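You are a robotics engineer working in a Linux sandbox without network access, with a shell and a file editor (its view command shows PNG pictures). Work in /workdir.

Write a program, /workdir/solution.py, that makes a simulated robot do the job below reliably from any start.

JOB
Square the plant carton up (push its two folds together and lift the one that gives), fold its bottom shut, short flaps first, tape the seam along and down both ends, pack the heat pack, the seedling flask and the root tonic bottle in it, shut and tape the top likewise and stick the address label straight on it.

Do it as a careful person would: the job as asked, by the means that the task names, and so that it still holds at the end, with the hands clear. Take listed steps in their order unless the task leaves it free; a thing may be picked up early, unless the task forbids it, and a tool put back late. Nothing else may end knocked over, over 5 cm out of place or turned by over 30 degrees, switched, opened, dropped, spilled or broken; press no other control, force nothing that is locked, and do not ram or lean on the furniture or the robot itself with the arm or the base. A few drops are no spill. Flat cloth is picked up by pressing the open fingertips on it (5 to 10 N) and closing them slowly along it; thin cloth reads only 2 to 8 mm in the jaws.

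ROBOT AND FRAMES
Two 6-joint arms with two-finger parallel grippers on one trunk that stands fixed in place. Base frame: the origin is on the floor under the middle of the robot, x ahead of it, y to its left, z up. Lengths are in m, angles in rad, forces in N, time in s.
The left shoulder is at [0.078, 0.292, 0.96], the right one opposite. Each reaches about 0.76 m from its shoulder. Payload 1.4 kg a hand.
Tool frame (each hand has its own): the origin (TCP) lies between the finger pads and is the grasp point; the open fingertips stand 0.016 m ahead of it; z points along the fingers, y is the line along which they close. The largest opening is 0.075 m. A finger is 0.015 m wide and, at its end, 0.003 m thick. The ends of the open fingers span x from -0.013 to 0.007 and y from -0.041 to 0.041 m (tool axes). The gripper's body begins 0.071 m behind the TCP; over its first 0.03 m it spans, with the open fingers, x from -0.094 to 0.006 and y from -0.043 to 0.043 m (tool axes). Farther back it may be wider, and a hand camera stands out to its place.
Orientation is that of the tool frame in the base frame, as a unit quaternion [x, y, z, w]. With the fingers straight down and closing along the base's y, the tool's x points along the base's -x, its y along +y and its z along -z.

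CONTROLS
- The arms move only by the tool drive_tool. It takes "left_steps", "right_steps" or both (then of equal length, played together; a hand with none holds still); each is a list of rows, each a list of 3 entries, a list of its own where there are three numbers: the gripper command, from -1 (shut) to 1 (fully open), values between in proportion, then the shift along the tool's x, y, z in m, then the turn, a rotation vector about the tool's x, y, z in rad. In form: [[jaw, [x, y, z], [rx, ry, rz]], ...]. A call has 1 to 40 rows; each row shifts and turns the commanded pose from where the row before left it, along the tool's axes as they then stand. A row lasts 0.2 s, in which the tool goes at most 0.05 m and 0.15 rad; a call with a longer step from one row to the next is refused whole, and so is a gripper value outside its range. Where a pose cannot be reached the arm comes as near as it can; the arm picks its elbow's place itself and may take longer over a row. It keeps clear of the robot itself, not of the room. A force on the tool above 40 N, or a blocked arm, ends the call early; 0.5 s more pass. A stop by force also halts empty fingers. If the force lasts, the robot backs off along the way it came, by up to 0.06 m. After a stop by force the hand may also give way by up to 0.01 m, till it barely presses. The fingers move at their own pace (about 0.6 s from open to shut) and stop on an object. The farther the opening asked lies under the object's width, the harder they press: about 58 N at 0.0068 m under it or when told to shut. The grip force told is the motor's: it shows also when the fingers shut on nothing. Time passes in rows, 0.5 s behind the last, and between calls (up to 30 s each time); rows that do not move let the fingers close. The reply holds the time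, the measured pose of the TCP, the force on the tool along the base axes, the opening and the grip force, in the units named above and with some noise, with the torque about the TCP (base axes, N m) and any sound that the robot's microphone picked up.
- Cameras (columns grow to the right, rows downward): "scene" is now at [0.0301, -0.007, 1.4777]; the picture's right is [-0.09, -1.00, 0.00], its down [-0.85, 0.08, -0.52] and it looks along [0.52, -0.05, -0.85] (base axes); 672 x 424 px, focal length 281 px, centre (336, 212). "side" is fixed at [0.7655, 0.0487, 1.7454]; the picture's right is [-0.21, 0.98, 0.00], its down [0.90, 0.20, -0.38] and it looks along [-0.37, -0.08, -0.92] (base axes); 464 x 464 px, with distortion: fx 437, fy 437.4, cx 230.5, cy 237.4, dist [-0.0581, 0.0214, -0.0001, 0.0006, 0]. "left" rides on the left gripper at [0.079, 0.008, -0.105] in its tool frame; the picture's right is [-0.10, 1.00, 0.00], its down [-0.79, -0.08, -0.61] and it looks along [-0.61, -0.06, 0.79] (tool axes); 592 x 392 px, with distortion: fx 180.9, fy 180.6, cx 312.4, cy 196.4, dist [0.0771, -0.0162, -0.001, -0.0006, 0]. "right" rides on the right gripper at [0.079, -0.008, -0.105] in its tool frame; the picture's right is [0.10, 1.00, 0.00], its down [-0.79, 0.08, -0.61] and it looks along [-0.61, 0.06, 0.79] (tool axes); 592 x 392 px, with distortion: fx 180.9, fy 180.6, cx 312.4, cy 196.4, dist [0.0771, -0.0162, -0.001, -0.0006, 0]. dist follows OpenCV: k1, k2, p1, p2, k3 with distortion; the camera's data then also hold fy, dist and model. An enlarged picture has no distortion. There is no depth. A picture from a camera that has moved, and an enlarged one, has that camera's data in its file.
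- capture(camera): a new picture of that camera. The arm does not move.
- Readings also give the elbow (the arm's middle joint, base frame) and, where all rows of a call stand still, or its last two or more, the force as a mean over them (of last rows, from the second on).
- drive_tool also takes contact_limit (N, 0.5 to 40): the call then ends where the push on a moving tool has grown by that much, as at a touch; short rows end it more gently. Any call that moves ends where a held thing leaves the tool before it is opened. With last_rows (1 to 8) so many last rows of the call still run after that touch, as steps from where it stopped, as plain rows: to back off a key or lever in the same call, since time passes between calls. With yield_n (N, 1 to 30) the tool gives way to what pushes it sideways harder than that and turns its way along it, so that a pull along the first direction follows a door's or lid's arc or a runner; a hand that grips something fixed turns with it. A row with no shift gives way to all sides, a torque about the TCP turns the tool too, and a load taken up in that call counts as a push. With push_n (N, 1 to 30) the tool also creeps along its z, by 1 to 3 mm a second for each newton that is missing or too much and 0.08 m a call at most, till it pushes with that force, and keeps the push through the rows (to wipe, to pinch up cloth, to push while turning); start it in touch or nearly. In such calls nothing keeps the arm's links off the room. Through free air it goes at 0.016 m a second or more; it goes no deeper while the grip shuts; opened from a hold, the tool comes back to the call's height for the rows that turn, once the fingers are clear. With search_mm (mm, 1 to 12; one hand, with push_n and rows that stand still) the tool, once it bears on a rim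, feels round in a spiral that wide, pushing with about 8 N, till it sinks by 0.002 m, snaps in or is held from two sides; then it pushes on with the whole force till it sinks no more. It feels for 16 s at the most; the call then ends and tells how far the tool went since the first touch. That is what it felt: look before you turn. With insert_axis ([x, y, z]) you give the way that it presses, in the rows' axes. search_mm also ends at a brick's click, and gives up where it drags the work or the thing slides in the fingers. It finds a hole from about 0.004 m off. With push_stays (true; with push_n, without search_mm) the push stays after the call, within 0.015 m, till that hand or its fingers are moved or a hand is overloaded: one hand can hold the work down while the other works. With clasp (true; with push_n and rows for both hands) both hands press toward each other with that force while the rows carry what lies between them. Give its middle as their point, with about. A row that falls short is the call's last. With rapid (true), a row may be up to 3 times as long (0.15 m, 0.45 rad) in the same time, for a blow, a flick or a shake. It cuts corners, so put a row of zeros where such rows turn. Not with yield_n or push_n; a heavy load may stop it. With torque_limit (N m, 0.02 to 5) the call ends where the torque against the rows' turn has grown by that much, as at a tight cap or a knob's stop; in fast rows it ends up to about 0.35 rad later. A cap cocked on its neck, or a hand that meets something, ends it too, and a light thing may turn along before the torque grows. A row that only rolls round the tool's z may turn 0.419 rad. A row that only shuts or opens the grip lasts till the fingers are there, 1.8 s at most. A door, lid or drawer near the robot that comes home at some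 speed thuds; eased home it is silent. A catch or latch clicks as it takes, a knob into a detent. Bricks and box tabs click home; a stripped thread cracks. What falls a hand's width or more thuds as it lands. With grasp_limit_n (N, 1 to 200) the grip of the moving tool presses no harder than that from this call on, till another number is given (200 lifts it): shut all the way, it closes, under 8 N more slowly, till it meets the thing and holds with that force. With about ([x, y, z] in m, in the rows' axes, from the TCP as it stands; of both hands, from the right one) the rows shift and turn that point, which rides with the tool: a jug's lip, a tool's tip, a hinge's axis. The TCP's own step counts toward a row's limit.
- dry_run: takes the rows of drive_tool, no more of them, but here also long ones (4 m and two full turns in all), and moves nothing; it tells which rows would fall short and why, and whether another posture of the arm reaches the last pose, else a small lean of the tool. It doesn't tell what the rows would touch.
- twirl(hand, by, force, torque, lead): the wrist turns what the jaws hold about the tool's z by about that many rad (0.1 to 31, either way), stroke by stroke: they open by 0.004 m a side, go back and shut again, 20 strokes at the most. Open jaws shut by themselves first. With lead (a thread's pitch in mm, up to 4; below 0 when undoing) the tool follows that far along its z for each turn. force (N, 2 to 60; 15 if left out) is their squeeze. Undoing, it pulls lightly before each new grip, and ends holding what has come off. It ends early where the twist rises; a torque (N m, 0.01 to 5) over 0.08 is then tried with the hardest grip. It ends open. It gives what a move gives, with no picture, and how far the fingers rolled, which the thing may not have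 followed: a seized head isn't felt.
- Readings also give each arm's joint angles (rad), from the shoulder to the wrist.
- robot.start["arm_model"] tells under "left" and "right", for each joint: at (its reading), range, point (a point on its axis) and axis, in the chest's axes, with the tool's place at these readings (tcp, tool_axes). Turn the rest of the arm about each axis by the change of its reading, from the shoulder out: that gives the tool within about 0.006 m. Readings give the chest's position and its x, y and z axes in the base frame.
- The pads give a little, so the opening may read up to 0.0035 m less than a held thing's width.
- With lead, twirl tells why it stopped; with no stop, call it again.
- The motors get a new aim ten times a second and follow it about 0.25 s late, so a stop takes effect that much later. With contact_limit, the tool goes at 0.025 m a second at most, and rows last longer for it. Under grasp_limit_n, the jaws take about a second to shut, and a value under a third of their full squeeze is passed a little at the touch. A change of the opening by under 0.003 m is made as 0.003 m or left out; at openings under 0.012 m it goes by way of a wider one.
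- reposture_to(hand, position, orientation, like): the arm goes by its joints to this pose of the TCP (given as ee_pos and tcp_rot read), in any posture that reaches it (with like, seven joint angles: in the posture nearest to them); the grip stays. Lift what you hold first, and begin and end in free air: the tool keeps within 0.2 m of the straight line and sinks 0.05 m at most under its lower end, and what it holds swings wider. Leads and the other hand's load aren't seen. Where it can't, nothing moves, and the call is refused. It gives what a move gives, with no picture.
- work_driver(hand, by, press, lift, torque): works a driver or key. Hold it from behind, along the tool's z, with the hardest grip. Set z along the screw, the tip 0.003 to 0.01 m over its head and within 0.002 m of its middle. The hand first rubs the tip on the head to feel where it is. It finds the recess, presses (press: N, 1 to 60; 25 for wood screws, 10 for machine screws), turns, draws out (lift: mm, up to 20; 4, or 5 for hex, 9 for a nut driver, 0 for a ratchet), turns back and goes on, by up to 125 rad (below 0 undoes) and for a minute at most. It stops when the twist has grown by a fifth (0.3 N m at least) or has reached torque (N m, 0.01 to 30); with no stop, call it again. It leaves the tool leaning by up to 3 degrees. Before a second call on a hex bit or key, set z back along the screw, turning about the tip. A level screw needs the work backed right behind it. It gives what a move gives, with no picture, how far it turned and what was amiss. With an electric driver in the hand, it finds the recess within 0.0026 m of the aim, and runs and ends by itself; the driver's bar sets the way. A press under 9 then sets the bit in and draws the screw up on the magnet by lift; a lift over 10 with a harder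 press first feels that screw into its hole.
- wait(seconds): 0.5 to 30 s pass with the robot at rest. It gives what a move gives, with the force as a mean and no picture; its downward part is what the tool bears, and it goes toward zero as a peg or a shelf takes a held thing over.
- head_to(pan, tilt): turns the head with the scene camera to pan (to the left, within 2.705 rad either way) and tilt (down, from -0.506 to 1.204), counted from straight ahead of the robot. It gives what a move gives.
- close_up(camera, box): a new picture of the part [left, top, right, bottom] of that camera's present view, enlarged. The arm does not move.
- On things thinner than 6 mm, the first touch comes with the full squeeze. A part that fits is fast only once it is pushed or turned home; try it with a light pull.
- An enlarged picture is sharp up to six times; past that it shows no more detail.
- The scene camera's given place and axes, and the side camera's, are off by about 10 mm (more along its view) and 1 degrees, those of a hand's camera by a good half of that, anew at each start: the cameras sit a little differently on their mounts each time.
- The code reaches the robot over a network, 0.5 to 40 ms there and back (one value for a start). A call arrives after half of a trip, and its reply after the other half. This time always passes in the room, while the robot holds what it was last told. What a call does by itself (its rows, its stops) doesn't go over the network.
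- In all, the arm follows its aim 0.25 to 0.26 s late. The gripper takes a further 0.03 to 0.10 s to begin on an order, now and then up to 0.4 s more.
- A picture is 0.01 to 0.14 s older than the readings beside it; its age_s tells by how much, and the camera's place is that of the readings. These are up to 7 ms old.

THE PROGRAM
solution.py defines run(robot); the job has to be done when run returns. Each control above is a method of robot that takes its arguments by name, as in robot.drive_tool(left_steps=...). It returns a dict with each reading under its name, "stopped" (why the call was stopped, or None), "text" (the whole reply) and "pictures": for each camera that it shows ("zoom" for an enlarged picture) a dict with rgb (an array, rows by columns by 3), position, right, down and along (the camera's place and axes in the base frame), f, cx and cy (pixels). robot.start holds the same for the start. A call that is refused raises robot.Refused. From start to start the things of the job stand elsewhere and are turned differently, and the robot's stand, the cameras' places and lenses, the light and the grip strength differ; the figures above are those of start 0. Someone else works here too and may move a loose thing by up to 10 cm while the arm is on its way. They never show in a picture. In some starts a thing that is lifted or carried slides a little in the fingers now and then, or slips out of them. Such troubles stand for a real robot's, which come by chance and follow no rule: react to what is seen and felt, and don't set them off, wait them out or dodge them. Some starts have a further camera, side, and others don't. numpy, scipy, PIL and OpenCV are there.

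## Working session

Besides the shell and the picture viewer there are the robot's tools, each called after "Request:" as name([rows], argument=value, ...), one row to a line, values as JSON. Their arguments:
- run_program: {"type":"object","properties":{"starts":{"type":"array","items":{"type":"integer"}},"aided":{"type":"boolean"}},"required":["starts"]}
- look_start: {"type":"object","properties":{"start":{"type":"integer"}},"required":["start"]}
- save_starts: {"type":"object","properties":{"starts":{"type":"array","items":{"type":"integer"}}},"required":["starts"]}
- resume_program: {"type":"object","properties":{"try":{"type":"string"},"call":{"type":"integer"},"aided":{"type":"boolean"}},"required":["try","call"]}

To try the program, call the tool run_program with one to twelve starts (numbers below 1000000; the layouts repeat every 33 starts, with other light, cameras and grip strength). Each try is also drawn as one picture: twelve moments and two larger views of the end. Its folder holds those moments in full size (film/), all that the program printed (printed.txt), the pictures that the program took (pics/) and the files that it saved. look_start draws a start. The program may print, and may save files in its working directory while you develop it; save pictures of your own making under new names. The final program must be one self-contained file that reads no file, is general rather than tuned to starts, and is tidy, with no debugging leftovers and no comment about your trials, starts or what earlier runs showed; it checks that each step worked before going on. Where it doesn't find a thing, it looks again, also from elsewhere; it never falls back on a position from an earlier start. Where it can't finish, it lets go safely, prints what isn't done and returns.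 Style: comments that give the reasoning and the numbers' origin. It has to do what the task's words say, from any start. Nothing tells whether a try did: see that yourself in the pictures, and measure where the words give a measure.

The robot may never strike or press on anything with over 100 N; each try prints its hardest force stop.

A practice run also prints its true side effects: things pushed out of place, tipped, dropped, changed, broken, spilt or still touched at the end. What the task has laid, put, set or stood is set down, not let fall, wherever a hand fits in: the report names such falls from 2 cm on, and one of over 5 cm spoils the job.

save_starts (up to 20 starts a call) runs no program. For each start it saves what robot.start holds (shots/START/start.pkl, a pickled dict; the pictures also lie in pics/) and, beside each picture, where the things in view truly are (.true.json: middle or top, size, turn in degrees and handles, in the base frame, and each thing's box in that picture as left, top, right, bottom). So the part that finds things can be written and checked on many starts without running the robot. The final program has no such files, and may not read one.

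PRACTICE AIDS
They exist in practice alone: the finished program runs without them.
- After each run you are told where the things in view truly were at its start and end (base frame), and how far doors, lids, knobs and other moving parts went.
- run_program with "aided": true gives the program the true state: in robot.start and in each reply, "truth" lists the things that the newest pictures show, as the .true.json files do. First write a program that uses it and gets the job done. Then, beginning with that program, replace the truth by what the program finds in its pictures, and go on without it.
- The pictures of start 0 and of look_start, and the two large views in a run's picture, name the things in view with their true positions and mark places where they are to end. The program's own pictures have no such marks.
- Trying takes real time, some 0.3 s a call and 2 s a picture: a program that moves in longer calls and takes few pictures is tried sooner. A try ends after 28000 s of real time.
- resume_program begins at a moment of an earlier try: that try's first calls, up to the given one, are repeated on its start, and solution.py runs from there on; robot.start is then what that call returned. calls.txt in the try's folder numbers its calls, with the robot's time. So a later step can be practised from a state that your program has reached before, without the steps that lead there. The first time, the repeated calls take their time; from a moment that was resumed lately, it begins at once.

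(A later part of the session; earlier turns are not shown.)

Request:
run_program(starts=[177,178,181,184,186,190,158,159,162,163], aided=true)

```text
start 177: the program ran to its end; ended at 930 s after 622 calls; force stops 0; side effects: mo carton right top is still touched; picture: runs/114_start177/film.png
truly, at the start (base frame, m): plant carton middle [0.47, 0.02, 0.742], turned -82.0 degrees; heat pack middle [0.687, 0.204, 0.751], turned 0.0 degrees; plant carton inside top [0.421, 0.013, 0.818], turned -82.0 degrees; seedling flask middle [0.551, 0.207, 0.779], turned 179.0 degrees; root tonic bottle middle [0.665, 0.104, 0.781], turned -103.0 degrees; address label middle [0.44, -0.321, 0.815], turned -109.0 degrees; plant carton back bottom flap middle [0.398, -0.142, 0.751], turned to 0.0 degrees (shut 90.0, open 0.0); plant carton front bottom flap middle [0.377, 0.007, 0.742], turned to 0.0 degrees (shut 90.0, open 0.0); plant carton left bottom flap middle [0.376, 0.042, 0.748], turned to 0.0 degrees (shut 90.0, open 0.0); plant carton back wall middle [0.491, -0.129, 0.751], turned to 178.0 degrees (shut 90.0, open 0.0); plant carton left wall middle [0.466, 0.054, 0.748], turned to 2.0 degrees (shut 90.0, open 0.0); label feeder middle [0.464, -0.33, 0.777], turned -109.0 degrees; plant carton back top flap middle [0.584, -0.116, 0.751], turned to 0.0 degrees (shut 90.0, open 0.0); plant carton front top flap middle [0.563, 0.032, 0.742], turned to 0.0 degrees (shut 90.0, open 0.0); plant carton left top flap middle [0.555, 0.067, 0.748], turned to 0.0 degrees (shut 90.0, open 0.0); green tape gun middle [0.573, 0.32, 0.769], turned 0.0 degrees
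truly, at the end (base frame, m): plant carton middle [0.736, 0.134, 0.854], turned 77.0 degrees; heat pack middle [0.523, 0.279, 0.751], turned -3.0 degrees; plant carton inside top [0.767, 0.048, 0.857], turned 77.0 degrees; seedling flask middle [0.389, 0.35, 0.779], turned -172.0 degrees; root tonic bottle middle [0.364, 0.27, 0.759], turned -157.0 degrees; address label middle [0.44, -0.321, 0.815], turned -109.0 degrees; plant carton right top flap middle [0.633, 0.084, 0.957], turned to 12.1 degrees (shut 90.0, open 0.0); plant carton back top flap middle [0.61, 0.005, 0.853], turned to 0.6 degrees (shut 90.0, open 0.0); plant carton right wall middle [0.72, 0.064, 0.965], turned to 92.4 degrees (shut 90.0, open 0.0); plant carton front top flap middle [0.644, 0.154, 0.854], turned to 1.1 degrees (shut 90.0, open 0.0); plant carton back wall middle [0.702, -0.016, 0.853], turned to 87.6 degrees (shut 90.0, open 0.0); plant carton back bottom flap middle [0.764, 0.009, 0.852], turned to 90.1 degrees (shut 90.0, open 0.0); plant carton left top flap middle [0.63, 0.075, 0.743], turned to 1.3 degrees (shut 90.0, open 0.0); plant carton front bottom flap middle [0.781, 0.085, 0.855], turned to 90.1 degrees (shut 90.0, open 0.0); plant carton left wall middle [0.718, 0.055, 0.742], turned to 92.4 degrees (shut 90.0, open 0.0); plant carton left bottom flap middle [0.768, 0.043, 0.78], turned to 90.0 degrees (shut 90.0, open 0.0)
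truly, parts that move: plant carton back bottom flap turns from 90 (shut) to 0 (open) degrees: 0 at the start, -19.2 to 90.3 on the way, 90.1 at the end; plant carton front bottom flap turns from 90 (shut) to 0 (open) degrees: 0 at the start, -0.2 to 90.4 on the way, 90.1 at the end; plant carton left bottom flap turns from 90 (shut) to 0 (open) degrees: 0 at the start, 0 to 155.9 on the way, 90 at the end; plant carton back wall turns from 90 (shut) to 0 (open) degrees: 178 at the start, 45 to 178 on the way, 87.6 at the end; plant carton left wall turns from 90 (shut) to 0 (open) degrees: 2 at the start, 2 to 135 on the way, 92.4 at the end; plant carton back top flap turns from 90 (shut) to 0 (open) degrees: 0 at the start, 0 to 3 on the way, 0.6 at the end; plant carton front top flap turns from 90 (shut) to 0 (open) degrees: 0 at the start, -2.1 to 2.2 on the way, 1.1 at the end; plant carton left top flap turns from 90 (shut) to 0 (open) degrees: 0 at the start, 0 to 4.6 on the way, 1.3 at the end
EXC <run_path>.Mishap: the jaws missed the flap

start 178: the program ran to its end; ended at 544 s after 381 calls; force stops 0; side effects: none; picture: runs/114_start178/film.png
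truly, at the start (base frame, m): heat pack middle [0.659, 0.208, 0.751], turned -18.0 degrees; plant carton inside top [0.439, 0.051, 0.818], turned -90.0 degrees; seedling flask middle [0.41, 0.212, 0.779], turned -101.0 degrees; root tonic bottle middle [0.545, 0.219, 0.781], turned -82.0 degrees; address label middle [0.452, -0.314, 0.815], turned -116.0 degrees; plant carton back bottom flap middle [0.395, -0.099, 0.751], turned to 0.0 degrees (shut 90.0, open 0.0); plant carton front bottom flap middle [0.395, 0.051, 0.742], turned to 0.0 degrees (shut 90.0, open 0.0); plant carton left bottom flap middle [0.399, 0.086, 0.748], turned to 0.0 degrees (shut 90.0, open 0.0); plant carton back wall middle [0.489, -0.099, 0.751], turned to 178.0 degrees (shut 90.0, open 0.0); plant carton left wall middle [0.489, 0.086, 0.748], turned to 2.0 degrees (shut 90.0, open 0.0); plant carton back top flap middle [0.582, -0.099, 0.751], turned to 0.0 degrees (shut 90.0, open 0.0); label feeder middle [0.476, -0.326, 0.777], turned -116.0 degrees; plant carton left top flap middle [0.579, 0.086, 0.748], turned to 0.0 degrees (shut 90.0, open 0.0); plant carton front top flap middle [0.583, 0.051, 0.742], turned to 0.0 degrees (shut 90.0, open 0.0)
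truly, at the end (base frame, m): plant carton middle [0.568, 0.006, 0.742], turned -89.0 degrees; heat pack middle [0.59, 0.303, 0.751], turned 0.0 degrees; plant carton inside top [0.519, 0.005, 0.818], turned -89.0 degrees; seedling flask middle [0.476, 0.345, 0.779], turned -92.0 degrees; root tonic bottle middle [0.396, 0.344, 0.781], turned -73.0 degrees; address label middle [0.452, -0.314, 0.815], turned -116.0 degrees; plant carton back bottom flap middle [0.475, -0.003, 0.9], turned to -7.3 degrees (shut 90.0, open 0.0); plant carton back wall middle [0.568, -0.001, 0.895], turned to 92.9 degrees (shut 90.0, open 0.0); plant carton left bottom flap middle [0.476, 0.113, 0.819], turned to 0.1 degrees (shut 90.0, open 0.0); plant carton left wall middle [0.566, 0.114, 0.819], turned to 87.1 degrees (shut 90.0, open 0.0); plant carton right bottom flap middle [0.48, -0.11, 0.818], turned to 1.4 degrees (shut 90.0, open 0.0); plant carton back top flap middle [0.662, 0.0, 0.895], turned to 0.0 degrees (shut 90.0, open 0.0); plant carton front bottom flap middle [0.474, 0.004, 0.742], turned to 0.1 degrees (shut 90.0, open 0.0); plant carton right wall middle [0.57, -0.109, 0.819], turned to 87.1 degrees (shut 90.0, open 0.0); plant carton left top flap middle [0.656, 0.116, 0.819], turned to 0.0 degrees (shut 90.0, open 0.0); plant carton right top flap middle [0.66, -0.108, 0.818], turned to -0.0 degrees (shut 90.0, open 0.0)
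truly, parts that move: plant carton back bottom flap turns from 90 (shut) to 0 (open) degrees: 0 at the start, -20.4 to 0.5 on the way, -7.3 at the end; plant carton front bottom flap turns from 90 (shut) to 0 (open) degrees: 0 at the start, -0.1 to 0.4 on the way, 0.1 at the end; plant carton left bottom flap turns from 90 (shut) to 0 (open) degrees: 0 at the start, 0 to 0.4 on the way, 0.1 at the end; plant carton back wall turns from 90 (shut) to 0 (open) degrees: 178 at the start, 45 to 178 on the way, 92.9 at the end; plant carton left wall turns from 90 (shut) to 0 (open) degrees: 2 at the start, 2 to 135 on the way, 87.1 at the end; plant carton back top flap turns from 90 (shut) to 0 (open) degrees: 0 at the start, 0 to 0 on the way, 0 at the end; plant carton left top flap turns from 90 (shut) to 0 (open) degrees: 0 at the start, 0 to 0 on the way, 0 at the end; plant carton front top flap turns from 90 (shut) to 0 (open) degrees: 0 at the start, 0 to 0.7 on the way, 0.7 at the end
EXC <run_path>.Mishap: the jaws missed the flap

start 181: the program ran to its end; ended at 761 s after 504 calls; force stops 0; side effects: none; picture: runs/114_start181/film.png
truly, at the start (base frame, m): heat pack middle [0.571, 0.357, 0.751], turned -161.0 degrees; plant carton inside top [0.358, 0.151, 0.818], turned -95.0 degrees; seedling flask middle [0.329, 0.319, 0.779], turned -82.0 degrees; root tonic bottle middle [0.602, 0.172, 0.781], turned -155.0 degrees; address label middle [0.463, -0.21, 0.815], turned -90.0 degrees; plant carton back bottom flap middle [0.301, 0.006, 0.751], turned to 0.0 degrees (shut 90.0, open 0.0); plant carton left bottom flap middle [0.321, 0.19, 0.748], turned to 0.0 degrees (shut 90.0, open 0.0); plant carton back wall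 middle [0.395, -0.002, 0.751], turned to 178.0 degrees (shut 90.0, open 0.0); plant carton front bottom flap middle [0.314, 0.155, 0.742], turned to 0.0 degrees (shut 90.0, open 0.0); plant carton left wall middle [0.41, 0.182, 0.748], turned to 2.0 degrees (shut 90.0, open 0.0); plant carton back top flap middle [0.488, -0.01, 0.751], turned to 0.0 degrees (shut 90.0, open 0.0); plant carton left top flap middle [0.5, 0.174, 0.748], turned to 0.0 degrees (shut 90.0, open 0.0); green tape gun middle [0.457, 0.479, 0.769], turned 2.0 degrees; label feeder middle [0.489, -0.21, 0.777], turned -90.0 degrees; plant carton front top flap middle [0.501, 0.139, 0.742], turned to 0.0 degrees (shut 90.0, open 0.0)
truly, at the end (base frame, m): plant carton middle [0.434, 0.119, 0.871], turned -153.0 degrees; heat pack middle [0.525, 0.492, 0.751], turned -157.0 degrees; plant carton inside top [0.469, 0.051, 0.921], turned -153.0 degrees; seedling flask middle [0.289, 0.491, 0.779], turned -47.0 degrees; root tonic bottle middle [0.394, 0.493, 0.781], turned -117.0 degrees; address label middle [0.463, -0.21, 0.815], turned -90.0 degrees; plant carton right bottom flap middle [0.405, 0.019, 0.923], turned to 90.9 degrees (shut 90.0, open 0.0); plant carton right wall middle [0.371, 0.0, 0.871], turned to 91.5 degrees (shut 90.0, open 0.0); plant carton front bottom flap middle [0.451, 0.085, 0.927], turned to 90.3 degrees (shut 90.0, open 0.0); plant carton back bottom flap middle [0.49, 0.018, 0.927], turned to 90.4 degrees (shut 90.0, open 0.0); plant carton back wall middle [0.508, -0.016, 0.871], turned to 88.5 degrees (shut 90.0, open 0.0); plant carton right top flap middle [0.371, 0.0, 0.782], turned to -0.0 degrees (shut 90.0, open 0.0); plant carton left bottom flap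 middle [0.537, 0.084, 0.921], turned to 92.7 degrees (shut 90.0, open 0.0); plant carton front top flap middle [0.434, 0.119, 0.778], turned to 0.3 degrees (shut 90.0, open 0.0); plant carton left wall middle [0.57, 0.103, 0.871], turned to 91.5 degrees (shut 90.0, open 0.0); plant carton back top flap middle [0.507, -0.015, 0.778], turned to 1.5 degrees (shut 90.0, open 0.0)
truly, parts that move: plant carton back bottom flap turns from 90 (shut) to 0 (open) degrees: 0 at the start, -24.6 to 90.4 on the way, 90.4 at the end; plant carton left bottom flap turns from 90 (shut) to 0 (open) degrees: 0 at the start, 0 to 156.2 on the way, 92.7 at the end; plant carton back wall turns from 90 (shut) to 0 (open) degrees: 178 at the start, 45 to 178 on the way, 88.5 at the end; plant carton front bottom flap turns from 90 (shut) to 0 (open) degrees: 0 at the start, -1.4 to 90.4 on the way, 90.3 at the end; plant carton left wall turns from 90 (shut) to 0 (open) degrees: 2 at the start, 2 to 135 on the way, 91.5 at the end; plant carton back top flap turns from 90 (shut) to 0 (open) degrees: 0 at the start, 0 to 2 on the way, 1.5 at the end; plant carton left top flap turns from 90 (shut) to 0 (open) degrees: 0 at the start, 0 to 0 on the way, 0 at the end; plant carton front top flap turns from 90 (shut) to 0 (open) degrees: 0 at the start, -1.2 to 1.3 on the way, 0.3 at the end
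EXC <run_path>.Mishap: the jaws missed the flap

start 184: the program ran to its end; ended at 1615 s after 1035 calls; force stops 0; side effects: none; picture: runs/114_start184/film.png
truly, at the start (base frame, m): plant carton middle [0.465, 0.071, 0.742], turned -64.0 degrees; heat pack middle [0.67, 0.244, 0.751], turned 172.0 degrees; plant carton inside top [0.42, 0.05, 0.818], turned -64.0 degrees; seedling flask middle [0.406, 0.246, 0.779], turned -122.0 degrees; root tonic bottle middle [0.659, 0.073, 0.781], turned 149.0 degrees; address label middle [0.57, -0.317, 0.815], turned -108.0 degrees; plant carton front bottom flap middle [0.38, 0.031, 0.742], turned to 0.0 degrees (shut 90.0, open 0.0); plant carton back bottom flap middle [0.445, -0.105, 0.751], turned to 0.0 degrees (shut 90.0, open 0.0); plant carton left bottom flap middle [0.369, 0.064, 0.748], turned to 0.0 degrees (shut 90.0, open 0.0); plant carton back wall middle [0.53, -0.064, 0.751], turned to 178.0 degrees (shut 90.0, open 0.0); plant carton left wall middle [0.45, 0.103, 0.748], turned to 2.0 degrees (shut 90.0, open 0.0); green tape gun middle [0.486, 0.378, 0.769], turned -1.0 degrees; plant carton left top flap middle [0.531, 0.141, 0.748], turned to 0.0 degrees (shut 90.0, open 0.0); plant carton front top flap middle [0.55, 0.111, 0.742], turned to 0.0 degrees (shut 90.0, open 0.0); plant carton back top flap middle [0.614, -0.024, 0.751], turned to 0.0 degrees (shut 90.0, open 0.0)
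truly, at the end (base frame, m): plant carton middle [0.499, -0.037, 0.797], turned -149.0 degrees; heat pack middle [0.402, 0.013, 0.758], turned 33.0 degrees; plant carton inside top [0.46, 0.028, 0.748], turned -149.0 degrees; seedling flask middle [0.488, 0.001, 0.783], turned 22.0 degrees; root tonic bottle middle [0.453, 0.067, 0.784], turned 136.0 degrees; address label middle [0.446, 0.064, 0.855], turned -60.0 degrees; pot deck middle [0.518, -0.595, 0.754], turned -2.0 degrees; green tape gun middle [0.502, 0.38, 0.769], turned -2.0 degrees; parts block middle [0.408, -0.82, 0.748], turned -90.0 degrees; level float middle [0.408, -0.863, 0.789], turned -90.0 degrees
truly, parts that move: plant carton front bottom flap turns from 90 (shut) to 0 (open) degrees: 0 at the start, -1.3 to 90.4 on the way, 90 at the end; plant carton back bottom flap turns from 90 (shut) to 0 (open) degrees: 0 at the start, -22.9 to 90.4 on the way, 90 at the end; plant carton left bottom flap turns from 90 (shut) to 0 (open) degrees: 0 at the start, -1 to 156.6 on the way, 90.2 at the end; plant carton back wall turns from 90 (shut) to 0 (open) degrees: 178 at the start, 45 to 178 on the way, 87.7 at the end; plant carton left wall turns from 90 (shut) to 0 (open) degrees: 2 at the start, 2 to 135 on the way, 92.3 at the end; plant carton left top flap turns from 90 (shut) to 0 (open) degrees: 0 at the start, -1.3 to 154.3 on the way, 90.9 at the end; plant carton front top flap turns from 90 (shut) to 0 (open) degrees: 0 at the start, -1.5 to 90.4 on the way, 90.3 at the end; plant carton back top flap turns from 90 (shut) to 0 (open) degrees: 0 at the start, -0.6 to 90.4 on the way, 90.3 at the end

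start 186: the program ran to its end; ended at 854 s after 567 calls; force stops 0; side effects: none; picture: runs/114_start186/film.png
truly, at the start (base frame, m): heat pack middle [0.561, 0.28, 0.751], turned 15.0 degrees; plant carton inside top [0.377, 0.105, 0.818], turned -93.0 degrees; seedling flask middle [0.337, 0.271, 0.779], turned -28.0 degrees; root tonic bottle middle [0.646, 0.189, 0.781], turned 62.0 degrees; address label middle [0.425, -0.255, 0.815], turned -82.0 degrees; plant carton back bottom flap middle [0.326, -0.043, 0.751], turned to 0.0 degrees (shut 90.0, open 0.0); plant carton left bottom flap middle [0.338, 0.142, 0.748], turned to 0.0 degrees (shut 90.0, open 0.0); plant carton back wall middle [0.419, -0.047, 0.751], turned to 178.0 degrees (shut 90.0, open 0.0); plant carton front bottom flap middle [0.333, 0.107, 0.742], turned to 0.0 degrees (shut 90.0, open 0.0); plant carton left wall middle [0.428, 0.138, 0.748], turned to 2.0 degrees (shut 90.0, open 0.0); plant carton left top flap middle [0.518, 0.134, 0.748], turned to 0.0 degrees (shut 90.0, open 0.0); plant carton back top flap middle [0.513, -0.051, 0.751], turned to 0.0 degrees (shut 90.0, open 0.0); label feeder middle [0.451, -0.251, 0.777], turned -82.0 degrees; green tape gun middle [0.5, 0.416, 0.769], turned -5.0 degrees; plant carton front top flap middle [0.52, 0.098, 0.742], turned to 0.0 degrees (shut 90.0, open 0.0)
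truly, at the end (base frame, m): plant carton middle [0.412, 0.084, 0.854], turned 86.0 degrees; heat pack middle [0.547, 0.441, 0.751], turned 17.0 degrees; plant carton inside top [0.456, 0.005, 0.855], turned 86.0 degrees; seedling flask middle [0.324, 0.439, 0.779], turned 2.0 degrees; root tonic bottle middle [0.411, 0.442, 0.781], turned 100.0 degrees; address label middle [0.425, -0.255, 0.815], turned -82.0 degrees; green tape gun middle [0.204, 0.672, 0.769], turned -12.0 degrees; pot deck middle [0.468, -0.545, 0.754], turned -2.0 degrees; parts block middle [0.358, -0.77, 0.748], turned -90.0 degrees; level float middle [0.358, -0.813, 0.789], turned -90.0 degrees; level tube middle [0.358, -0.862, 0.78], turned -90.0 degrees; label feeder middle [0.451, -0.251, 0.777], turned -82.0 degrees; folded green t-shirt middle [0.605, 0.711, 0.769], turned -89.0 degrees; watering trough middle [0.538, -0.79, 0.771], turned -90.0 degrees
truly, parts that move: plant carton back bottom flap turns from 90 (shut) to 0 (open) degrees: 0 at the start, -24.3 to 90.3 on the way, 90.3 at the end; plant carton left bottom flap turns from 90 (shut) to 0 (open) degrees: 0 at the start, 0 to 153.5 on the way, 90 at the end; plant carton back wall turns from 90 (shut) to 0 (open) degrees: 178 at the start, 45 to 178 on the way, 89.4 at the end; plant carton front bottom flap turns from 90 (shut) to 0 (open) degrees: 0 at the start, -1.5 to 90.3 on the way, 90.3 at the end; plant carton left wall turns from 90 (shut) to 0 (open) degrees: 2 at the start, 2 to 135 on the way, 90.6 at the end; plant carton left top flap turns from 90 (shut) to 0 (open) degrees: 0 at the start, 0 to 0 on the way, 0 at the end; plant carton back top flap turns from 90 (shut) to 0 (open) degrees: 0 at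 the start, 0 to 2.3 on the way, 1 at the end; plant carton front top flap turns from 90 (shut) to 0 (open) degrees: 0 at the start, -1.7 to 1.1 on the way, 0.8 at the end
EXC <run_path>.Mishap: the left arm cannot reach where it has to go

start 190: the program ran to its end; ended at 1062 s after 707 calls; force stops 0; side effects: mo heat was dropped, not set down; heat pack was let fall 13 cm into its place; picture: runs/114_start190/film.png
truly, at the start (base frame, m): heat pack middle [0.469, 0.209, 0.751], turned 2.0 degrees; plant carton inside top [0.374, -0.005, 0.818], turned -99.0 degrees; seedling flask middle [0.316, 0.219, 0.779], turned 47.0 degrees; root tonic bottle middle [0.596, 0.102, 0.781], turned 114.0 degrees; address label middle [0.391, -0.371, 0.815], turned -112.0 degrees; plant carton left bottom flap middle [0.34, 0.036, 0.748], turned to 0.0 degrees (shut 90.0, open 0.0); plant carton back bottom flap middle [0.307, -0.146, 0.751], turned to 0.0 degrees (shut 90.0, open 0.0); plant carton front bottom flap middle [0.331, 0.002, 0.742], turned to 0.0 degrees (shut 90.0, open 0.0); plant carton left wall middle [0.429, 0.022, 0.748], turned to 2.0 degrees (shut 90.0, open 0.0); plant carton back wall middle [0.399, -0.161, 0.751], turned to 178.0 degrees (shut 90.0, open 0.0); plant carton left top flap middle [0.518, 0.007, 0.748], turned to 0.0 degrees (shut 90.0, open 0.0); plant carton back top flap middle [0.492, -0.176, 0.751], turned to 0.0 degrees (shut 90.0, open 0.0); plant carton front top flap middle [0.516, -0.028, 0.742], turned to 0.0 degrees (shut 90.0, open 0.0); green tape gun middle [0.534, 0.327, 0.769], turned 1.0 degrees; label feeder middle [0.415, -0.381, 0.777], turned -112.0 degrees
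truly, at the end (base frame, m): plant carton middle [0.498, 0.085, 0.797], turned -37.0 degrees; heat pack middle [0.5, 0.42, 0.765], turned -91.0 degrees; plant carton inside top [0.452, 0.024, 0.748], turned -37.0 degrees; seedling flask middle [0.343, 0.342, 0.779], turned 45.0 degrees; root tonic bottle middle [0.457, 0.343, 0.781], turned 146.0 degrees; address label middle [0.391, -0.371, 0.815], turned -112.0 degrees; green tape gun middle [0.25, 0.578, 0.769], turned -22.0 degrees; label feeder middle [0.415, -0.381, 0.777], turned -112.0 degrees; pot deck middle [0.468, -0.645, 0.754], turned -2.0 degrees; folded green t-shirt middle [0.605, 0.611, 0.769], turned -89.0 degrees; parts block middle [0.358, -0.87, 0.748], turned -90.0 degrees; folded green t-shirt middle [0.613, 0.603, 0.749], turned -91.0 degrees; level float middle [0.358, -0.913, 0.789], turned -90.0 degrees
truly, parts that move: plant carton left bottom flap turns from 90 (shut) to 0 (open) degrees: 0 at the start, 0 to 149.8 on the way, 90 at the end; plant carton back bottom flap turns from 90 (shut) to 0 (open) degrees: 0 at the start, -26 to 90.3 on the way, 90.3 at the end; plant carton front bottom flap turns from 90 (shut) to 0 (open) degrees: 0 at the start, -1.4 to 90.3 on the way, 90.3 at the end; plant carton left wall turns from 90 (shut) to 0 (open) degrees: 2 at the start, 2 to 135 on the way, 91.5 at the end; plant carton back wall turns from 90 (shut) to 0 (open) degrees: 178 at the start, 45 to 178 on the way, 88.5 at the end; plant carton left top flap turns from 90 (shut) to 0 (open) degrees: 0 at the start, 0 to 1.3 on the way, 1.2 at the end; plant carton back top flap turns from 90 (shut) to 0 (open) degrees: 0 at the start, 0 to 1.9 on the way, 0.2 at the end; plant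 carton front top flap turns from 90 (shut) to 0 (open) degrees: 0 at the start, -2.2 to 1.8 on the way, 1.3 at the end
EXC <run_path>.Mishap: the heat pack is not to be seen

start 158: the program ran to its end; ended at 626 s after 449 calls; force stops 0; side effects: none; picture: runs/114_start158/film.png
truly, at the start (base frame, m): heat pack middle [0.633, 0.326, 0.751], turned 66.0 degrees; plant carton inside top [0.407, 0.161, 0.818], turned -89.0 degrees; seedling flask middle [0.474, 0.358, 0.779], turned 77.0 degrees; root tonic bottle middle [0.645, 0.145, 0.781], turned 169.0 degrees; address label middle [0.643, -0.194, 0.815], turned -104.0 degrees; plant carton left bottom flap middle [0.366, 0.195, 0.748], turned to 0.0 degrees (shut 90.0, open 0.0); plant carton front bottom flap middle [0.363, 0.16, 0.742], turned to 0.0 degrees (shut 90.0, open 0.0); plant carton left wall middle [0.456, 0.197, 0.748], turned to 2.0 degrees (shut 90.0, open 0.0); plant carton left top flap middle [0.546, 0.199, 0.748], turned to 0.0 degrees (shut 90.0, open 0.0); plant carton back bottom flap middle [0.366, 0.01, 0.751], turned to 0.0 degrees (shut 90.0, open 0.0); plant carton front top flap middle [0.55, 0.164, 0.742], turned to 0.0 degrees (shut 90.0, open 0.0); pot deck middle [0.568, -0.495, 0.754], turned -2.0 degrees; plant carton back wall middle [0.459, 0.012, 0.751], turned to 178.0 degrees (shut 90.0, open 0.0); plant carton right bottom flap middle [0.37, -0.025, 0.744], turned to -0.0 degrees (shut 90.0, open 0.0); plant carton right wall middle [0.46, -0.023, 0.744], turned to 2.0 degrees (shut 90.0, open 0.0); green tape gun middle [0.547, 0.481, 0.769], turned 1.0 degrees
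truly, at the end (base frame, m): plant carton middle [0.423, -0.173, 0.871], turned -109.0 degrees; heat pack middle [0.569, 0.494, 0.751], turned 21.0 degrees; plant carton inside top [0.496, -0.198, 0.921], turned -109.0 degrees; seedling flask middle [0.386, 0.494, 0.779], turned 113.0 degrees; root tonic bottle middle [0.471, 0.494, 0.781], turned -147.0 degrees; address label middle [0.643, -0.194, 0.816], turned -104.0 degrees; green tape gun middle [0.296, 0.728, 0.769], turned -24.0 degrees; plant carton right wall middle [0.458, -0.307, 0.871], turned to 87.4 degrees (shut 90.0, open 0.0); plant carton right bottom flap middle [0.472, -0.272, 0.92], turned to 94.5 degrees (shut 90.0, open 0.0); parts block middle [0.458, -0.72, 0.748], turned -90.0 degrees; level float middle [0.458, -0.763, 0.789], turned -90.0 degrees; plant carton right top flap middle [0.458, -0.307, 0.782], turned to -0.0 degrees (shut 90.0, open 0.0); level tube middle [0.458, -0.812, 0.78], turned -90.0 degrees; plant carton front bottom flap middle [0.452, -0.183, 0.95], turned to 53.2 degrees (shut 90.0, open 0.0); pot deck middle [0.568, -0.495, 0.754], turned -2.0 degrees; plant carton back bottom flap middle [0.539, -0.22, 0.952], turned to 49.6 degrees (shut 90.0, open 0.0)
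truly, parts that move: plant carton left bottom flap turns from 90 (shut) to 0 (open) degrees: 0 at the start, 0 to 155 on the way, 92.4 at the end; plant carton front bottom flap turns from 90 (shut) to 0 (open) degrees: 0 at the start, -1.5 to 90.5 on the way, 53.2 at the end; plant carton left wall turns from 90 (shut) to 0 (open) degrees: 2 at the start, 2 to 135 on the way, 87.4 at the end; plant carton left top flap turns from 90 (shut) to 0 (open) degrees: 0 at the start, 0 to 0 on the way, 0 at the end; plant carton back bottom flap turns from 90 (shut) to 0 (open) degrees: 0 at the start, -21.2 to 90.4 on the way, 49.6 at the end; plant carton front top flap turns from 90 (shut) to 0 (open) degrees: 0 at the start, -0.9 to 2.3 on the way, 0.5 at the end; plant carton back wall turns from 90 (shut) to 0 (open) degrees: 178 at the start, 45 to 178 on the way, 90 at the end; plant carton right bottom flap turns from 90 (shut) to 0 (open) degrees: -0 at the start, -0.1 to 157.1 on the way, 94.5 at the end
EXC <run_path>.Mishap: no hand finds room to slide the carton

start 159: the program ran to its end; ended at 356 s after 313 calls; force stops 0; side effects: seedling flask was let fall 3 cm into its place; picture: runs/114_start159/film.png
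truly, at the start (base frame, m): plant carton middle [0.454, 0.023, 0.742], turned -103.0 degrees; heat pack middle [0.587, 0.249, 0.751], turned 23.0 degrees; plant carton inside top [0.405, 0.034, 0.818], turned -103.0 degrees; seedling flask middle [0.427, 0.246, 0.779], turned 153.0 degrees; root tonic bottle middle [0.696, 0.004, 0.781], turned 30.0 degrees; address label middle [0.589, -0.315, 0.815], turned -96.0 degrees; pot deck middle [0.518, -0.595, 0.754], turned -2.0 degrees; plant carton right bottom flap middle [0.325, -0.138, 0.744], turned to -0.0 degrees (shut 90.0, open 0.0); plant carton right wall middle [0.413, -0.158, 0.744], turned to 2.0 degrees (shut 90.0, open 0.0); green tape gun middle [0.538, 0.387, 0.769], turned 3.0 degrees; plant carton back bottom flap middle [0.329, -0.103, 0.751], turned to 0.0 degrees (shut 90.0, open 0.0); plant carton back wall middle [0.421, -0.123, 0.751], turned to 178.0 degrees (shut 90.0, open 0.0); label feeder middle [0.615, -0.318, 0.777], turned -96.0 degrees; plant carton back top flap middle [0.512, -0.144, 0.751], turned to 0.0 degrees (shut 90.0, open 0.0)
truly, at the end (base frame, m): heat pack middle [0.558, 0.388, 0.751], turned 6.0 degrees; plant carton inside top [0.405, 0.034, 0.818], turned -103.0 degrees; seedling flask middle [0.466, 0.258, 0.766], turned 103.0 degrees; root tonic bottle middle [0.696, 0.004, 0.781], turned 30.0 degrees; address label middle [0.589, -0.315, 0.815], turned -96.0 degrees; green tape gun middle [0.252, 0.626, 0.769], turned -22.0 degrees; pot deck middle [0.518, -0.595, 0.754], turned -2.0 degrees; parts block middle [0.408, -0.82, 0.748], turned -90.0 degrees; level float middle [0.408, -0.863, 0.789], turned -90.0 degrees
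truly, parts that move: plant carton right bottom flap turns from 90 (shut) to 0 (open) degrees: -0 at the start, -0 to -0 on the way, -0 at the end; plant carton right wall turns from 90 (shut) to 0 (open) degrees: 2 at the start, 2 to 2 on the way, 2 at the end; plant carton back bottom flap turns from 90 (shut) to 0 (open) degrees: 0 at the start, 0 to 0 on the way, 0 at the end; plant carton back wall turns from 90 (shut) to 0 (open) degrees: 178 at the start, 178 to 178 on the way, 178 at the end; plant carton back top flap turns from 90 (shut) to 0 (open) degrees: 0 at the start, 0 to 0 on the way, 0 at the end; plant carton front bottom flap turns from 90 (shut) to 0 (open) degrees: 0 at the start, 0 to 0 on the way, 0 at the end; plant carton left bottom flap turns from 90 (shut) to 0 (open) degrees: 0 at the start, 0 to 0 on the way, 0 at the end; plant carton left wall turns from 90 (shut) to 0 (open) degrees: 2 at the start, 2 to 2 on the way, 2 at the end
EXC <run_path>.Mishap: the flask is not to be seen

start 162: the program ran to its end; ended at 1484 s after 963 calls; force stops 0; side effects: none; picture: runs/114_start162/film.png
truly, at the start (base frame, m): heat pack middle [0.613, 0.245, 0.751], turned -16.0 degrees; plant carton inside top [0.443, 0.061, 0.818], turned -95.0 degrees; seedling flask middle [0.356, 0.234, 0.779], turned -132.0 degrees; root tonic bottle middle [0.431, 0.239, 0.781], turned 90.0 degrees; address label middle [0.451, -0.276, 0.815], turned -104.0 degrees; plant carton back bottom flap middle [0.384, -0.084, 0.751], turned to 0.0 degrees (shut 90.0, open 0.0); plant carton front bottom flap middle [0.398, 0.065, 0.742], turned to 0.0 degrees (shut 90.0, open 0.0); plant carton left bottom flap middle [0.406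, 0.1, 0.748], turned to 0.0 degrees (shut 90.0, open 0.0); plant carton back wall middle [0.478, -0.093, 0.751], turned to 178.0 degrees (shut 90.0, open 0.0); plant carton left wall middle [0.495, 0.091, 0.748], turned to 2.0 degrees (shut 90.0, open 0.0); green tape gun middle [0.52, 0.372, 0.769], turned -1.0 degrees; label feeder middle [0.476, -0.282, 0.777], turned -104.0 degrees; plant carton back top flap middle [0.571, -0.102, 0.751], turned to 0.0 degrees (shut 90.0, open 0.0); plant carton left top flap middle [0.585, 0.083, 0.748], turned to 0.0 degrees (shut 90.0, open 0.0); plant carton front top flap middle [0.585, 0.047, 0.742], turned to 0.0 degrees (shut 90.0, open 0.0)
truly, at the end (base frame, m): plant carton middle [0.563, -0.087, 0.797], turned -100.0 degrees; heat pack middle [0.526, -0.145, 0.758], turned -100.0 degrees; seedling flask middle [0.533, -0.074, 0.783], turned 56.0 degrees; root tonic bottle middle [0.529, -0.025, 0.766], turned 121.0 degrees; address label middle [0.451, -0.276, 0.815], turned -104.0 degrees; plant carton right top flap middle [0.471, -0.175, 0.887], turned to 9.9 degrees (shut 90.0, open 0.0); plant carton front top flap middle [0.564, -0.087, 0.891], turned to -1.4 degrees (shut 90.0, open 0.0); plant carton right wall middle [0.469, -0.182, 0.797], turned to 92.0 degrees (shut 90.0, open 0.0); plant carton back top flap middle [0.412, -0.056, 0.891], turned to -0.4 degrees (shut 90.0, open 0.0); label feeder middle [0.476, -0.282, 0.777], turned -104.0 degrees; plant carton front bottom flap middle [0.525, -0.081, 0.742], turned to 89.9 degrees (shut 90.0, open 0.0); plant carton back wall middle [0.413, -0.056, 0.798], turned to 88.0 degrees (shut 90.0, open 0.0); plant carton left top flap middle [0.506,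 0.035, 0.887], turned to 5.7 degrees (shut 90.0, open 0.0); plant carton back bottom flap middle [0.45, -0.062, 0.742], turned to 90.0 degrees (shut 90.0, open 0.0); green tape gun middle [0.248, 0.634, 0.769], turned -23.0 degrees; carton leaflet middle [0.766, -0.097, 0.873], turned -107.0 degrees
truly, parts that move: plant carton back bottom flap turns from 90 (shut) to 0 (open) degrees: 0 at the start, -21.3 to 90.4 on the way, 90 at the end; plant carton front bottom flap turns from 90 (shut) to 0 (open) degrees: 0 at the start, -1.4 to 90.4 on the way, 89.9 at the end; plant carton left bottom flap turns from 90 (shut) to 0 (open) degrees: 0 at the start, -0.1 to 155.8 on the way, 89.8 at the end; plant carton back wall turns from 90 (shut) to 0 (open) degrees: 178 at the start, 45 to 178 on the way, 88 at the end; plant carton left wall turns from 90 (shut) to 0 (open) degrees: 2 at the start, 2 to 135 on the way, 92.4 at the end; plant carton back top flap turns from 90 (shut) to 0 (open) degrees: 0 at the start, -1.8 to 3.2 on the way, -0.4 at the end; plant carton left top flap turns from 90 (shut) to 0 (open) degrees: 0 at the start, -1.4 to 19.1 on the way, 5.7 at the end; plant carton front top flap turns from 90 (shut) to 0 (open) degrees: 0 at the start, -12.3 to 2 on the way, -1.4 at the end
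EXC <run_path>.Mishap: stopped in row 6 (right hand): the held thing left the tool; the commanded pose i

start 163: the program ran to its end; ended at 946 s after 638 calls; force stops 0; side effects: none; picture: runs/114_start163/film.png
truly, at the start (base frame, m): heat pack middle [0.686, 0.205, 0.751], turned -71.0 degrees; plant carton inside top [0.495, 0.068, 0.818], turned -109.0 degrees; seedling flask middle [0.406, 0.244, 0.779], turned -157.0 degrees; root tonic bottle middle [0.497, 0.219, 0.781], turned -50.0 degrees; address label middle [0.495, -0.341, 0.815], turned -109.0 degrees; plant carton right bottom flap middle [0.397, -0.094, 0.744], turned to -0.0 degrees (shut 90.0, open 0.0); plant carton back bottom flap middle [0.404, -0.06, 0.751], turned to 0.0 degrees (shut 90.0, open 0.0); plant carton back wall middle [0.493, -0.09, 0.751], turned to 178.0 degrees (shut 90.0, open 0.0); plant carton front bottom flap middle [0.453, 0.082, 0.742], turned to 0.0 degrees (shut 90.0, open 0.0); plant carton back top flap middle [0.582, -0.121, 0.751], turned to 0.0 degrees (shut 90.0, open 0.0); plant carton left bottom flap middle [0.468, 0.114, 0.748], turned to 0.0 degrees (shut 90.0, open 0.0); label feeder middle [0.519, -0.35, 0.777], turned -109.0 degrees; plant carton left wall middle [0.553, 0.085, 0.748], turned to 2.0 degrees (shut 90.0, open 0.0); green tape gun middle [0.557, 0.379, 0.769], turned 2.0 degrees; plant carton front top flap middle [0.631, 0.021, 0.742], turned to 0.0 degrees (shut 90.0, open 0.0); plant carton left top flap middle [0.638, 0.055, 0.748], turned to 0.0 degrees (shut 90.0, open 0.0)
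truly, at the end (base frame, m): plant carton middle [0.509, 0.077, 0.797], turned -34.0 degrees; heat pack middle [0.506, -0.035, 0.758], turned -31.0 degrees; plant carton inside top [0.466, 0.013, 0.748], turned -34.0 degrees; seedling flask middle [0.577, 0.328, 0.766], turned 27.0 degrees; root tonic bottle middle [0.473, 0.393, 0.781], turned -40.0 degrees; address label middle [0.495, -0.341, 0.815], turned -109.0 degrees; green tape gun middle [0.299, 0.635, 0.769], turned -26.0 degrees; label feeder middle [0.519, -0.35, 0.777], turned -109.0 degrees; pot deck middle [0.568, -0.595, 0.754], turned -2.0 degrees; parts block middle [0.458, -0.82, 0.748], turned -90.0 degrees
truly, parts that move: plant carton right bottom flap turns from 90 (shut) to 0 (open) degrees: -0 at the start, -0.1 to 155.2 on the way, 90 at the end; plant carton back bottom flap turns from 90 (shut) to 0 (open) degrees: 0 at the start, -17.7 to 90.4 on the way, 90.3 at the end; plant carton back wall turns from 90 (shut) to 0 (open) degrees: 178 at the start, 45 to 178 on the way, 88.4 at the end; plant carton front bottom flap turns from 90 (shut) to 0 (open) degrees: 0 at the start, -0.1 to 90.4 on the way, 90.3 at the end; plant carton back top flap turns from 90 (shut) to 0 (open) degrees: 0 at the start, 0 to 2.9 on the way, 1.1 at the end; plant carton left bottom flap turns from 90 (shut) to 0 (open) degrees: 0 at the start, 0 to 155.5 on the way, 90 at the end; plant carton left wall turns from 90 (shut) to 0 (open) degrees: 2 at the start, 2 to 135 on the way, 91.6 at the end; plant carton front top flap turns from 90 (shut) to 0 (open) degrees: 0 at the start, -0.6 to 2.1 on the way, 0.7 at the end
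EXC ValueError: matmul: Input operand 1 does not have enough dimensions (has 0, gufunc core with signatu
```

```bash
cd /workdir; ./dg 114 '*' 700
```

```text
start158: 
   S4  !! call 293 drive_tool row 3 (right hand): the held thing left the to
   S7  !! call 386 drive_tool None ['left hand out of reach, approached as f+++ | [389] MISHAP an arm was held back short of its aim | [417] MISHAP no hand finds room to slide the carton+++++

start159: 
   S1  !! call 136 drive_tool row 4 (left hand): the held thing left the too | [136] MISHAP row 4 (left hand): the held thing left the tool; the comm | [170] MISHAP the flask is not to be seen+++++

start162: 
   S2 [215] MISHAP the fingertips did not get into the carton++
   S9  !! call 591 drive_tool row 11 (left hand): the held thing left the to | [591] MISHAP row 11 (left hand): the held thing left the tool; the com
   S10 [658] MISHAP the heat pack does not get down to its place
   S14  !! call 835 drive_tool row 7 (right hand): the held thing left the to | [835] MISHAP row 7 (right hand): the held thing left the tool; the com |  !! call 856 drive_tool row 5 (right hand): the held thing left the to | [856] MISHAP row 5 (right hand): the held thing left the tool; the com |  !! call 875 drive_tool row 12 (right hand): the held thing left the t | [875] MISHAP row 12 (right hand): the held thing left the tool; the co |  !! call 898 drive_tool row 6 (right hand): the held thing left the to | [898] MISHAP row 6 (right hand): the held thing left the tool; the com |  !! call 921 drive_tool row 6 (right hand): the held thing left the to | [921] MISHAP row 6 (right hand): the

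start163: 
   S9 [484] MISHAP the jaws missed the flap+
   S11 [571] MISHAP the jaws missed the flask | [605] MISHAP the flask is not to be seen | [632] MISHAP the flask has been moved | ValueError: matmul: Input operand 1 does not have enough dimensions (h

start177: 
   S9 [496] MISHAP the jaws missed the flap++++++

start178: 
   S4 [273] MISHAP the jaws missed the flap++++++

start181: 
   S4  !! call 286 drive_tool row 3 (right hand): the held thing left the to
   S7 [389] MISHAP the roller has left the seam | [418] MISHAP the jaws missed the flap+++++

start184: 
   S2 [226] MISHAP the fingertips did not get into the carton++
   S4  !! call 478 drive_tool row 3 (right hand): the held thing left the to
   S9 [660] MISHAP the jaws missed the flap+
   S11 [743] MISHAP the jaws missed the flask

start186: 
   S2 [235] MISHAP the fingertips did not get into the carton
   S9 [529] MISHAP the left arm cannot reach where it has to go++++++

start190: 
   S2 [224] MISHAP the fingertips did not get into the carton
   S9 [516] MISHAP the jaws missed the flap
   S10  !! call 557 drive_tool row 8 (left hand): the held thing left the too | [557] MISHAP row 8 (left hand): the held thing left the tool; the comm | [571] MISHAP the heat pack has been moved | [600] MISHAP the heat pack is not to be seen++++
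```

```bash
cd /workdir; for s in 177 163 184 190 186; do echo "#### $s"; awk '/===== 8/,/===== 10/' runs/114_start$s/log.txt | grep -av "see \|   I \|pinch 1\|pinch 3" | sed "s/{.*'Rt'/{Rt/" | cut -c1-120 | head -14; done; cat src/h_i_turn.py
```

```text
#### 177
===== 8 tip it on end cpu 58
[469] carry 0 1 0.012974412432659982
[469] with room 0.012974412432659982 0.014974412432659982 None
[472] carton False [0.4558 0.0319 0.871 ] 92.85949827475886 [38588] fill 0.977 off 0.0019
[480] squeeze 0.005655674908890823
[485] carton False [0.5062 0.0019 0.8572] 92.85949827475886 [37324] fill 0.931 off 0.0095
   T  [0.496, 0.075, 0.854] 90.0 88 {}
CKPT 9 490
===== 9 stand it upright cpu 60
[492] carton False [0.4975 0.0019 0.8572] 92.85949827475886 [28021] fill 0.959 off 0.0104
[496] pinch 0.07 0.0019 0.0
[496] MISHAP the jaws missed the flap
   T  [0.533, 0.072, 0.854] 91.0 88 {Rt: 13.7, 'rw': 92.4}
[504] carton False [ 0.535  -0.0044  0.8572] 92.85949827475886 [37058] fill 0.926 off 0.0350
#### 163
===== 8 tip it on end cpu 54
[457] carry 0 1 0.011549683582577547
[457] with room 0.011549683582577547 0.013549683582577547 None
[460] carton False [0.457  0.0269 0.871 ] 92.21665835579331 [38574] fill 0.987 off 0.0025
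[468] squeeze 0.0031794083641325526
[473] carton False [0.5075 0.005  0.8564] 92.21665835579331 [31436] fill 0.932 off 0.0083
   T  [0.51, 0.077, 0.854] 90.0 88 {}
CKPT 9 478
===== 9 stand it upright cpu 57
[480] carton False [0.4981 0.0044 0.8564] 92.21665835579331 [24382] fill 0.972 off 0.0110
[484] pinch 0.07 0.0021 0.5
[484] MISHAP the jaws missed the flap
   T  [0.547, 0.071, 0.854] 88.0 88 {Rt: 11.7, 'rw': 91.5}
[492] carton False [0.5437 0.     0.8564] 92.21665835579331 [30348] fill 0.934 off 0.0378
#### 184
===== 8 tip it on end cpu 65
[630] carry 0 0 0.004791748617237357
[630] with room 0.004791748617237357 0.006791748617237357 None
[633] carton False [0.4595 0.0331 0.871 ] 91.8827541111479 [36660] fill 0.977 off 0.0006
[644] squeeze 0.006970487219003715
[649] carton False [0.5038 0.0025 0.856 ] 91.8827541111479 [33388] fill 0.933 off 0.0053
   T  [0.505, 0.072, 0.854] 90.0 88 {}
CKPT 9 654
===== 9 stand it upright cpu 67
[656] carton False [0.4931 0.0037 0.856 ] 91.8827541111479 [24447] fill 0.966 off 0.0134
[660] pinch 0.07 0.0003 0.1
[660] MISHAP the jaws missed the flap
   T  [0.545, 0.067, 0.854] 89.0 88 {Rt: 10.2, 'rw': 92.4}
[668] carton False [0.5438 0.0013 0.856 ] 91.8827541111479 [33488] fill 0.943 off 0.0416
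#### 190
===== 8 tip it on end cpu 62
[491] carry 0 1 0.010475163958800188
[491] with room 0.010475163958800188 0.012475163958800188 None
[494] carton False [0.4545 0.0381 0.871 ] 90.78426386796626 [41737] fill 0.983 off 0.0019
[501] squeeze 0.005314236805431456
[506] carton False [0.5012 0.     0.8545] 90.78426386796626 [36886] fill 0.944 off 0.0024
   T  [0.506, 0.077, 0.854] 89.0 88 {}
CKPT 9 511
===== 9 stand it upright cpu 64
[513] carton False [0.4919 0.0013 0.8545] 90.78426386796626 [27570] fill 0.972 off 0.0106
[516] pinch 0.07 0.0019 0.2
[516] MISHAP the jaws missed the flap
   T  [0.541, 0.075, 0.854] 89.0 89 {Rt: 4.7, 'rw': 91.5}
[524] carton False [ 0.5387 -0.0019  0.8545] 90.78426386796626 [36074] fill 0.950 off 0.0391
#### 186
===== 8 tip it on end cpu 64
[506] carry 0 0 0.010076839282462058
[506] with room 0.010076839282462058 0.012076839282462058 None
[509] carton False [0.4576 0.0362 0.871 ] 90.35280792106151 [38970] fill 0.980 off 0.0012
[518] squeeze 0.0037536472188084836
[523] carton False [0.3987 0.0087 0.854 ] 90.35280792106151 [43409] fill 0.959 off 0.1048
[524] carton True [0.405  0.0094 0.854 ] 90.35280792106151 [24160] fill 0.942 off 0.0982
   T  [0.412, 0.084, 0.854] 86.0 89 {}
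CKPT 9 529
===== 9 stand it upright cpu 68
[529] MISHAP the left arm cannot reach where it has to go
   T  [0.412, 0.084, 0.854] 86.0 89 {}
[531] carton False [0.4037 0.0094 0.854 ] 90.35280792106151 [41957] fill 0.951 off 0.0017
[535] MISHAP the left arm cannot reach where it has to go


# ------------------------------------------------------- turning the carton over

CLASP = 7               # N from each side: ten times what the carton's weight needs
CLASP_OPENINGS = (0.05, 0.035)          # on the end walls and on the long walls
LEVEL = 0.19            # sine of the fingers' slope: steeper than 15 degrees, their tips slide on an upright wall


def carton_way(carton, axis, xy, count):
    """The carton on its way up, a quarter turn over about this axis, and down at its new place with the axis square to the robot."""
    F, lift, way = level_frame(carton, axis), 0.02, []
    for s in np.linspace(0, 1, count):
        R = rot(UP, min(1, 2 * s) * (math.pi / 2 - heading_of(carton, axis))) @ rot(F[:3, 1], s ** 1.5 * math.pi / 2)
        way.append(Carton(R @ carton.T[:3, :3], F[:2, 3] + s * (np.asarray(xy) - F[:2, 3]), carton.angle, carton.flaps))
    top = max(c.T[2, 3] for c in way) + lift
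    heights = np.interp(np.linspace(0, 1, count), (0, 0.4, 0.75, 1), (way[0].T[2, 3] + lift, top, top, way[-1].T[2, 3] + lift))
    return [carton] + [c.moved(shifted(c.T, max(z - c.T[2, 3], lift) * UP)) for c, z in zip(way, heights)] + [way[-1]]


def clasp_way(hand, cartons, axis, pitch, x, z, inward, camera_in):
    """The hand's poses with both fingertips on the wall that faces along the axis, for each of these cartons.

    The hand swivels about the line between its fingertips, to point at least that far inward and to stay near level.
    """
    s, first, way = SIDE[hand], inv(cartons[0].T) @ level_frame(cartons[0], axis), []
    for c in cartons:
        T = c.T @ first
        slope = abs((T[:3, :3] @ rot(EY, pitch))[2, 0])
        a = max(inward, math.acos(LEVEL / max(slope, LEVEL)))
        way.append(T @ tip_pose(vec(x, s * (END, SIDE_WALL)[axis], z),
                                rot(EY, pitch) @ rot(UP, -s * a) @ frame(EX, -s * camera_in * UP), TIP_CORNER[camera_in]))
    return way


def clasp_holds(axis):
    """For each spot on the two walls, the holds there. Both hands must press at the same spot, or the carton spins.

    The two fingertips stand along the wall's length where they can: that keeps the soft tube from shearing.
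    """
    if axis == 1:
        return [[(rad(pitch), -0.075, 0.028, rad(inward), camera_in) for camera_in in (-1, 1) for inward in (55, 50) for pitch in (20, 15, 10, 25)]]
    return [[(rad(pitch), x, z, rad(inward), camera_in) for camera_in in (-1, 1) for inward in (60, 70, 80, 50)
             for pitch in (0, 15, -15, -30, -45) if abs(x) + 0.026 * math.sin(rad(abs(pitch))) < 0.048]
            for x, z in ((-0.03, 0.04), (-0.02, 0.025), (-0.038, 0.05))]


class Turning(Handling):
    """The carton is carried and turned between both hands, as it is too wide for one and too light to grip hard."""

    def plan_turn(self, axis, xy, carton):
        states, best = carton_way(carton, axis, xy, 5), (-1.0, None)
        for holds in clasp_holds(axis):
            i, k, room = self.best_ways({arm: [clasp_way(arm.hand, states, axis, *hold) for hold in holds] for arm in self.rig.arms},
                                        states, dict.fromkeys(self.rig.arms, CLASP_OPENINGS[axis]), 0.015)
            note("carry", i, k, room)
            if room > best[0]:
                best = (room, (holds[i], holds[k]))
            if room > 0.012:
                break
        return best

    def turn_carton(self, axis, xy):
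        xy = self.spot(xy)
        _, holds = self.with_room(partial(self.plan_turn, axis, xy))
        arms, way = self.rig.arms, carton_way(self.carton, axis, xy, 25)
        paths = {arm: clasp_way(arm.hand, way, axis, *hold) for arm, hold in zip(arms, holds)}
        outward = {arm: [SIDE[arm.hand] * level_frame(c, axis)[:3, 1] for c in way] for arm in arms}

        def go(steps, force, away=0.0):
            return self.rig.play({arm: [shifted(paths[arm][i], away * outward[arm][i]) for i in steps] for arm in arms},
                                 {arm: [-force * outward[arm][i] for i in steps] for arm in arms})

        for arm, hold in zip(arms, holds):
            arm.jaw, arm.push_at = jaw_for(CLASP_OPENINGS[axis]), TIP_CORNER[hold[-1]]
            self.travel(arm, shifted(paths[arm][0], 0.015 * outward[arm][0] + 0.02 * UP))
        self.check_carton()
        self.set_carton(self.carton, way[-1])
        go([0, 0], 0, 0.008)
        for arm in arms:
            arm.settle(0.002)
        go([0, 0], 0)
        go([0, 0], CLASP)
        if DEBUG: DEBUG("clasped")
        go(range(14), CLASP)
        if DEBUG: DEBUG("mid")
        go(range(14, len(way) - 1), CLASP)
        if DEBUG: DEBUG("turned")
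        self.rig.move_both(*(shifted(paths[arm][-1], -0.002 * UP) for arm in arms), step=0.005, pushes=[arm.push for arm in arms])
        squeeze = sum((arm.aim - arm.read())[:3, 3] @ outward[arm][-1] for arm in arms)
        note("squeeze", squeeze)
        if squeeze > 0.03:
            raise Mishap("the carton has slipped from between the hands")
        go([-1, -1], 0)
        go([-1, -1], 0, 0.02)
        self.set_carton(way[-1])
```

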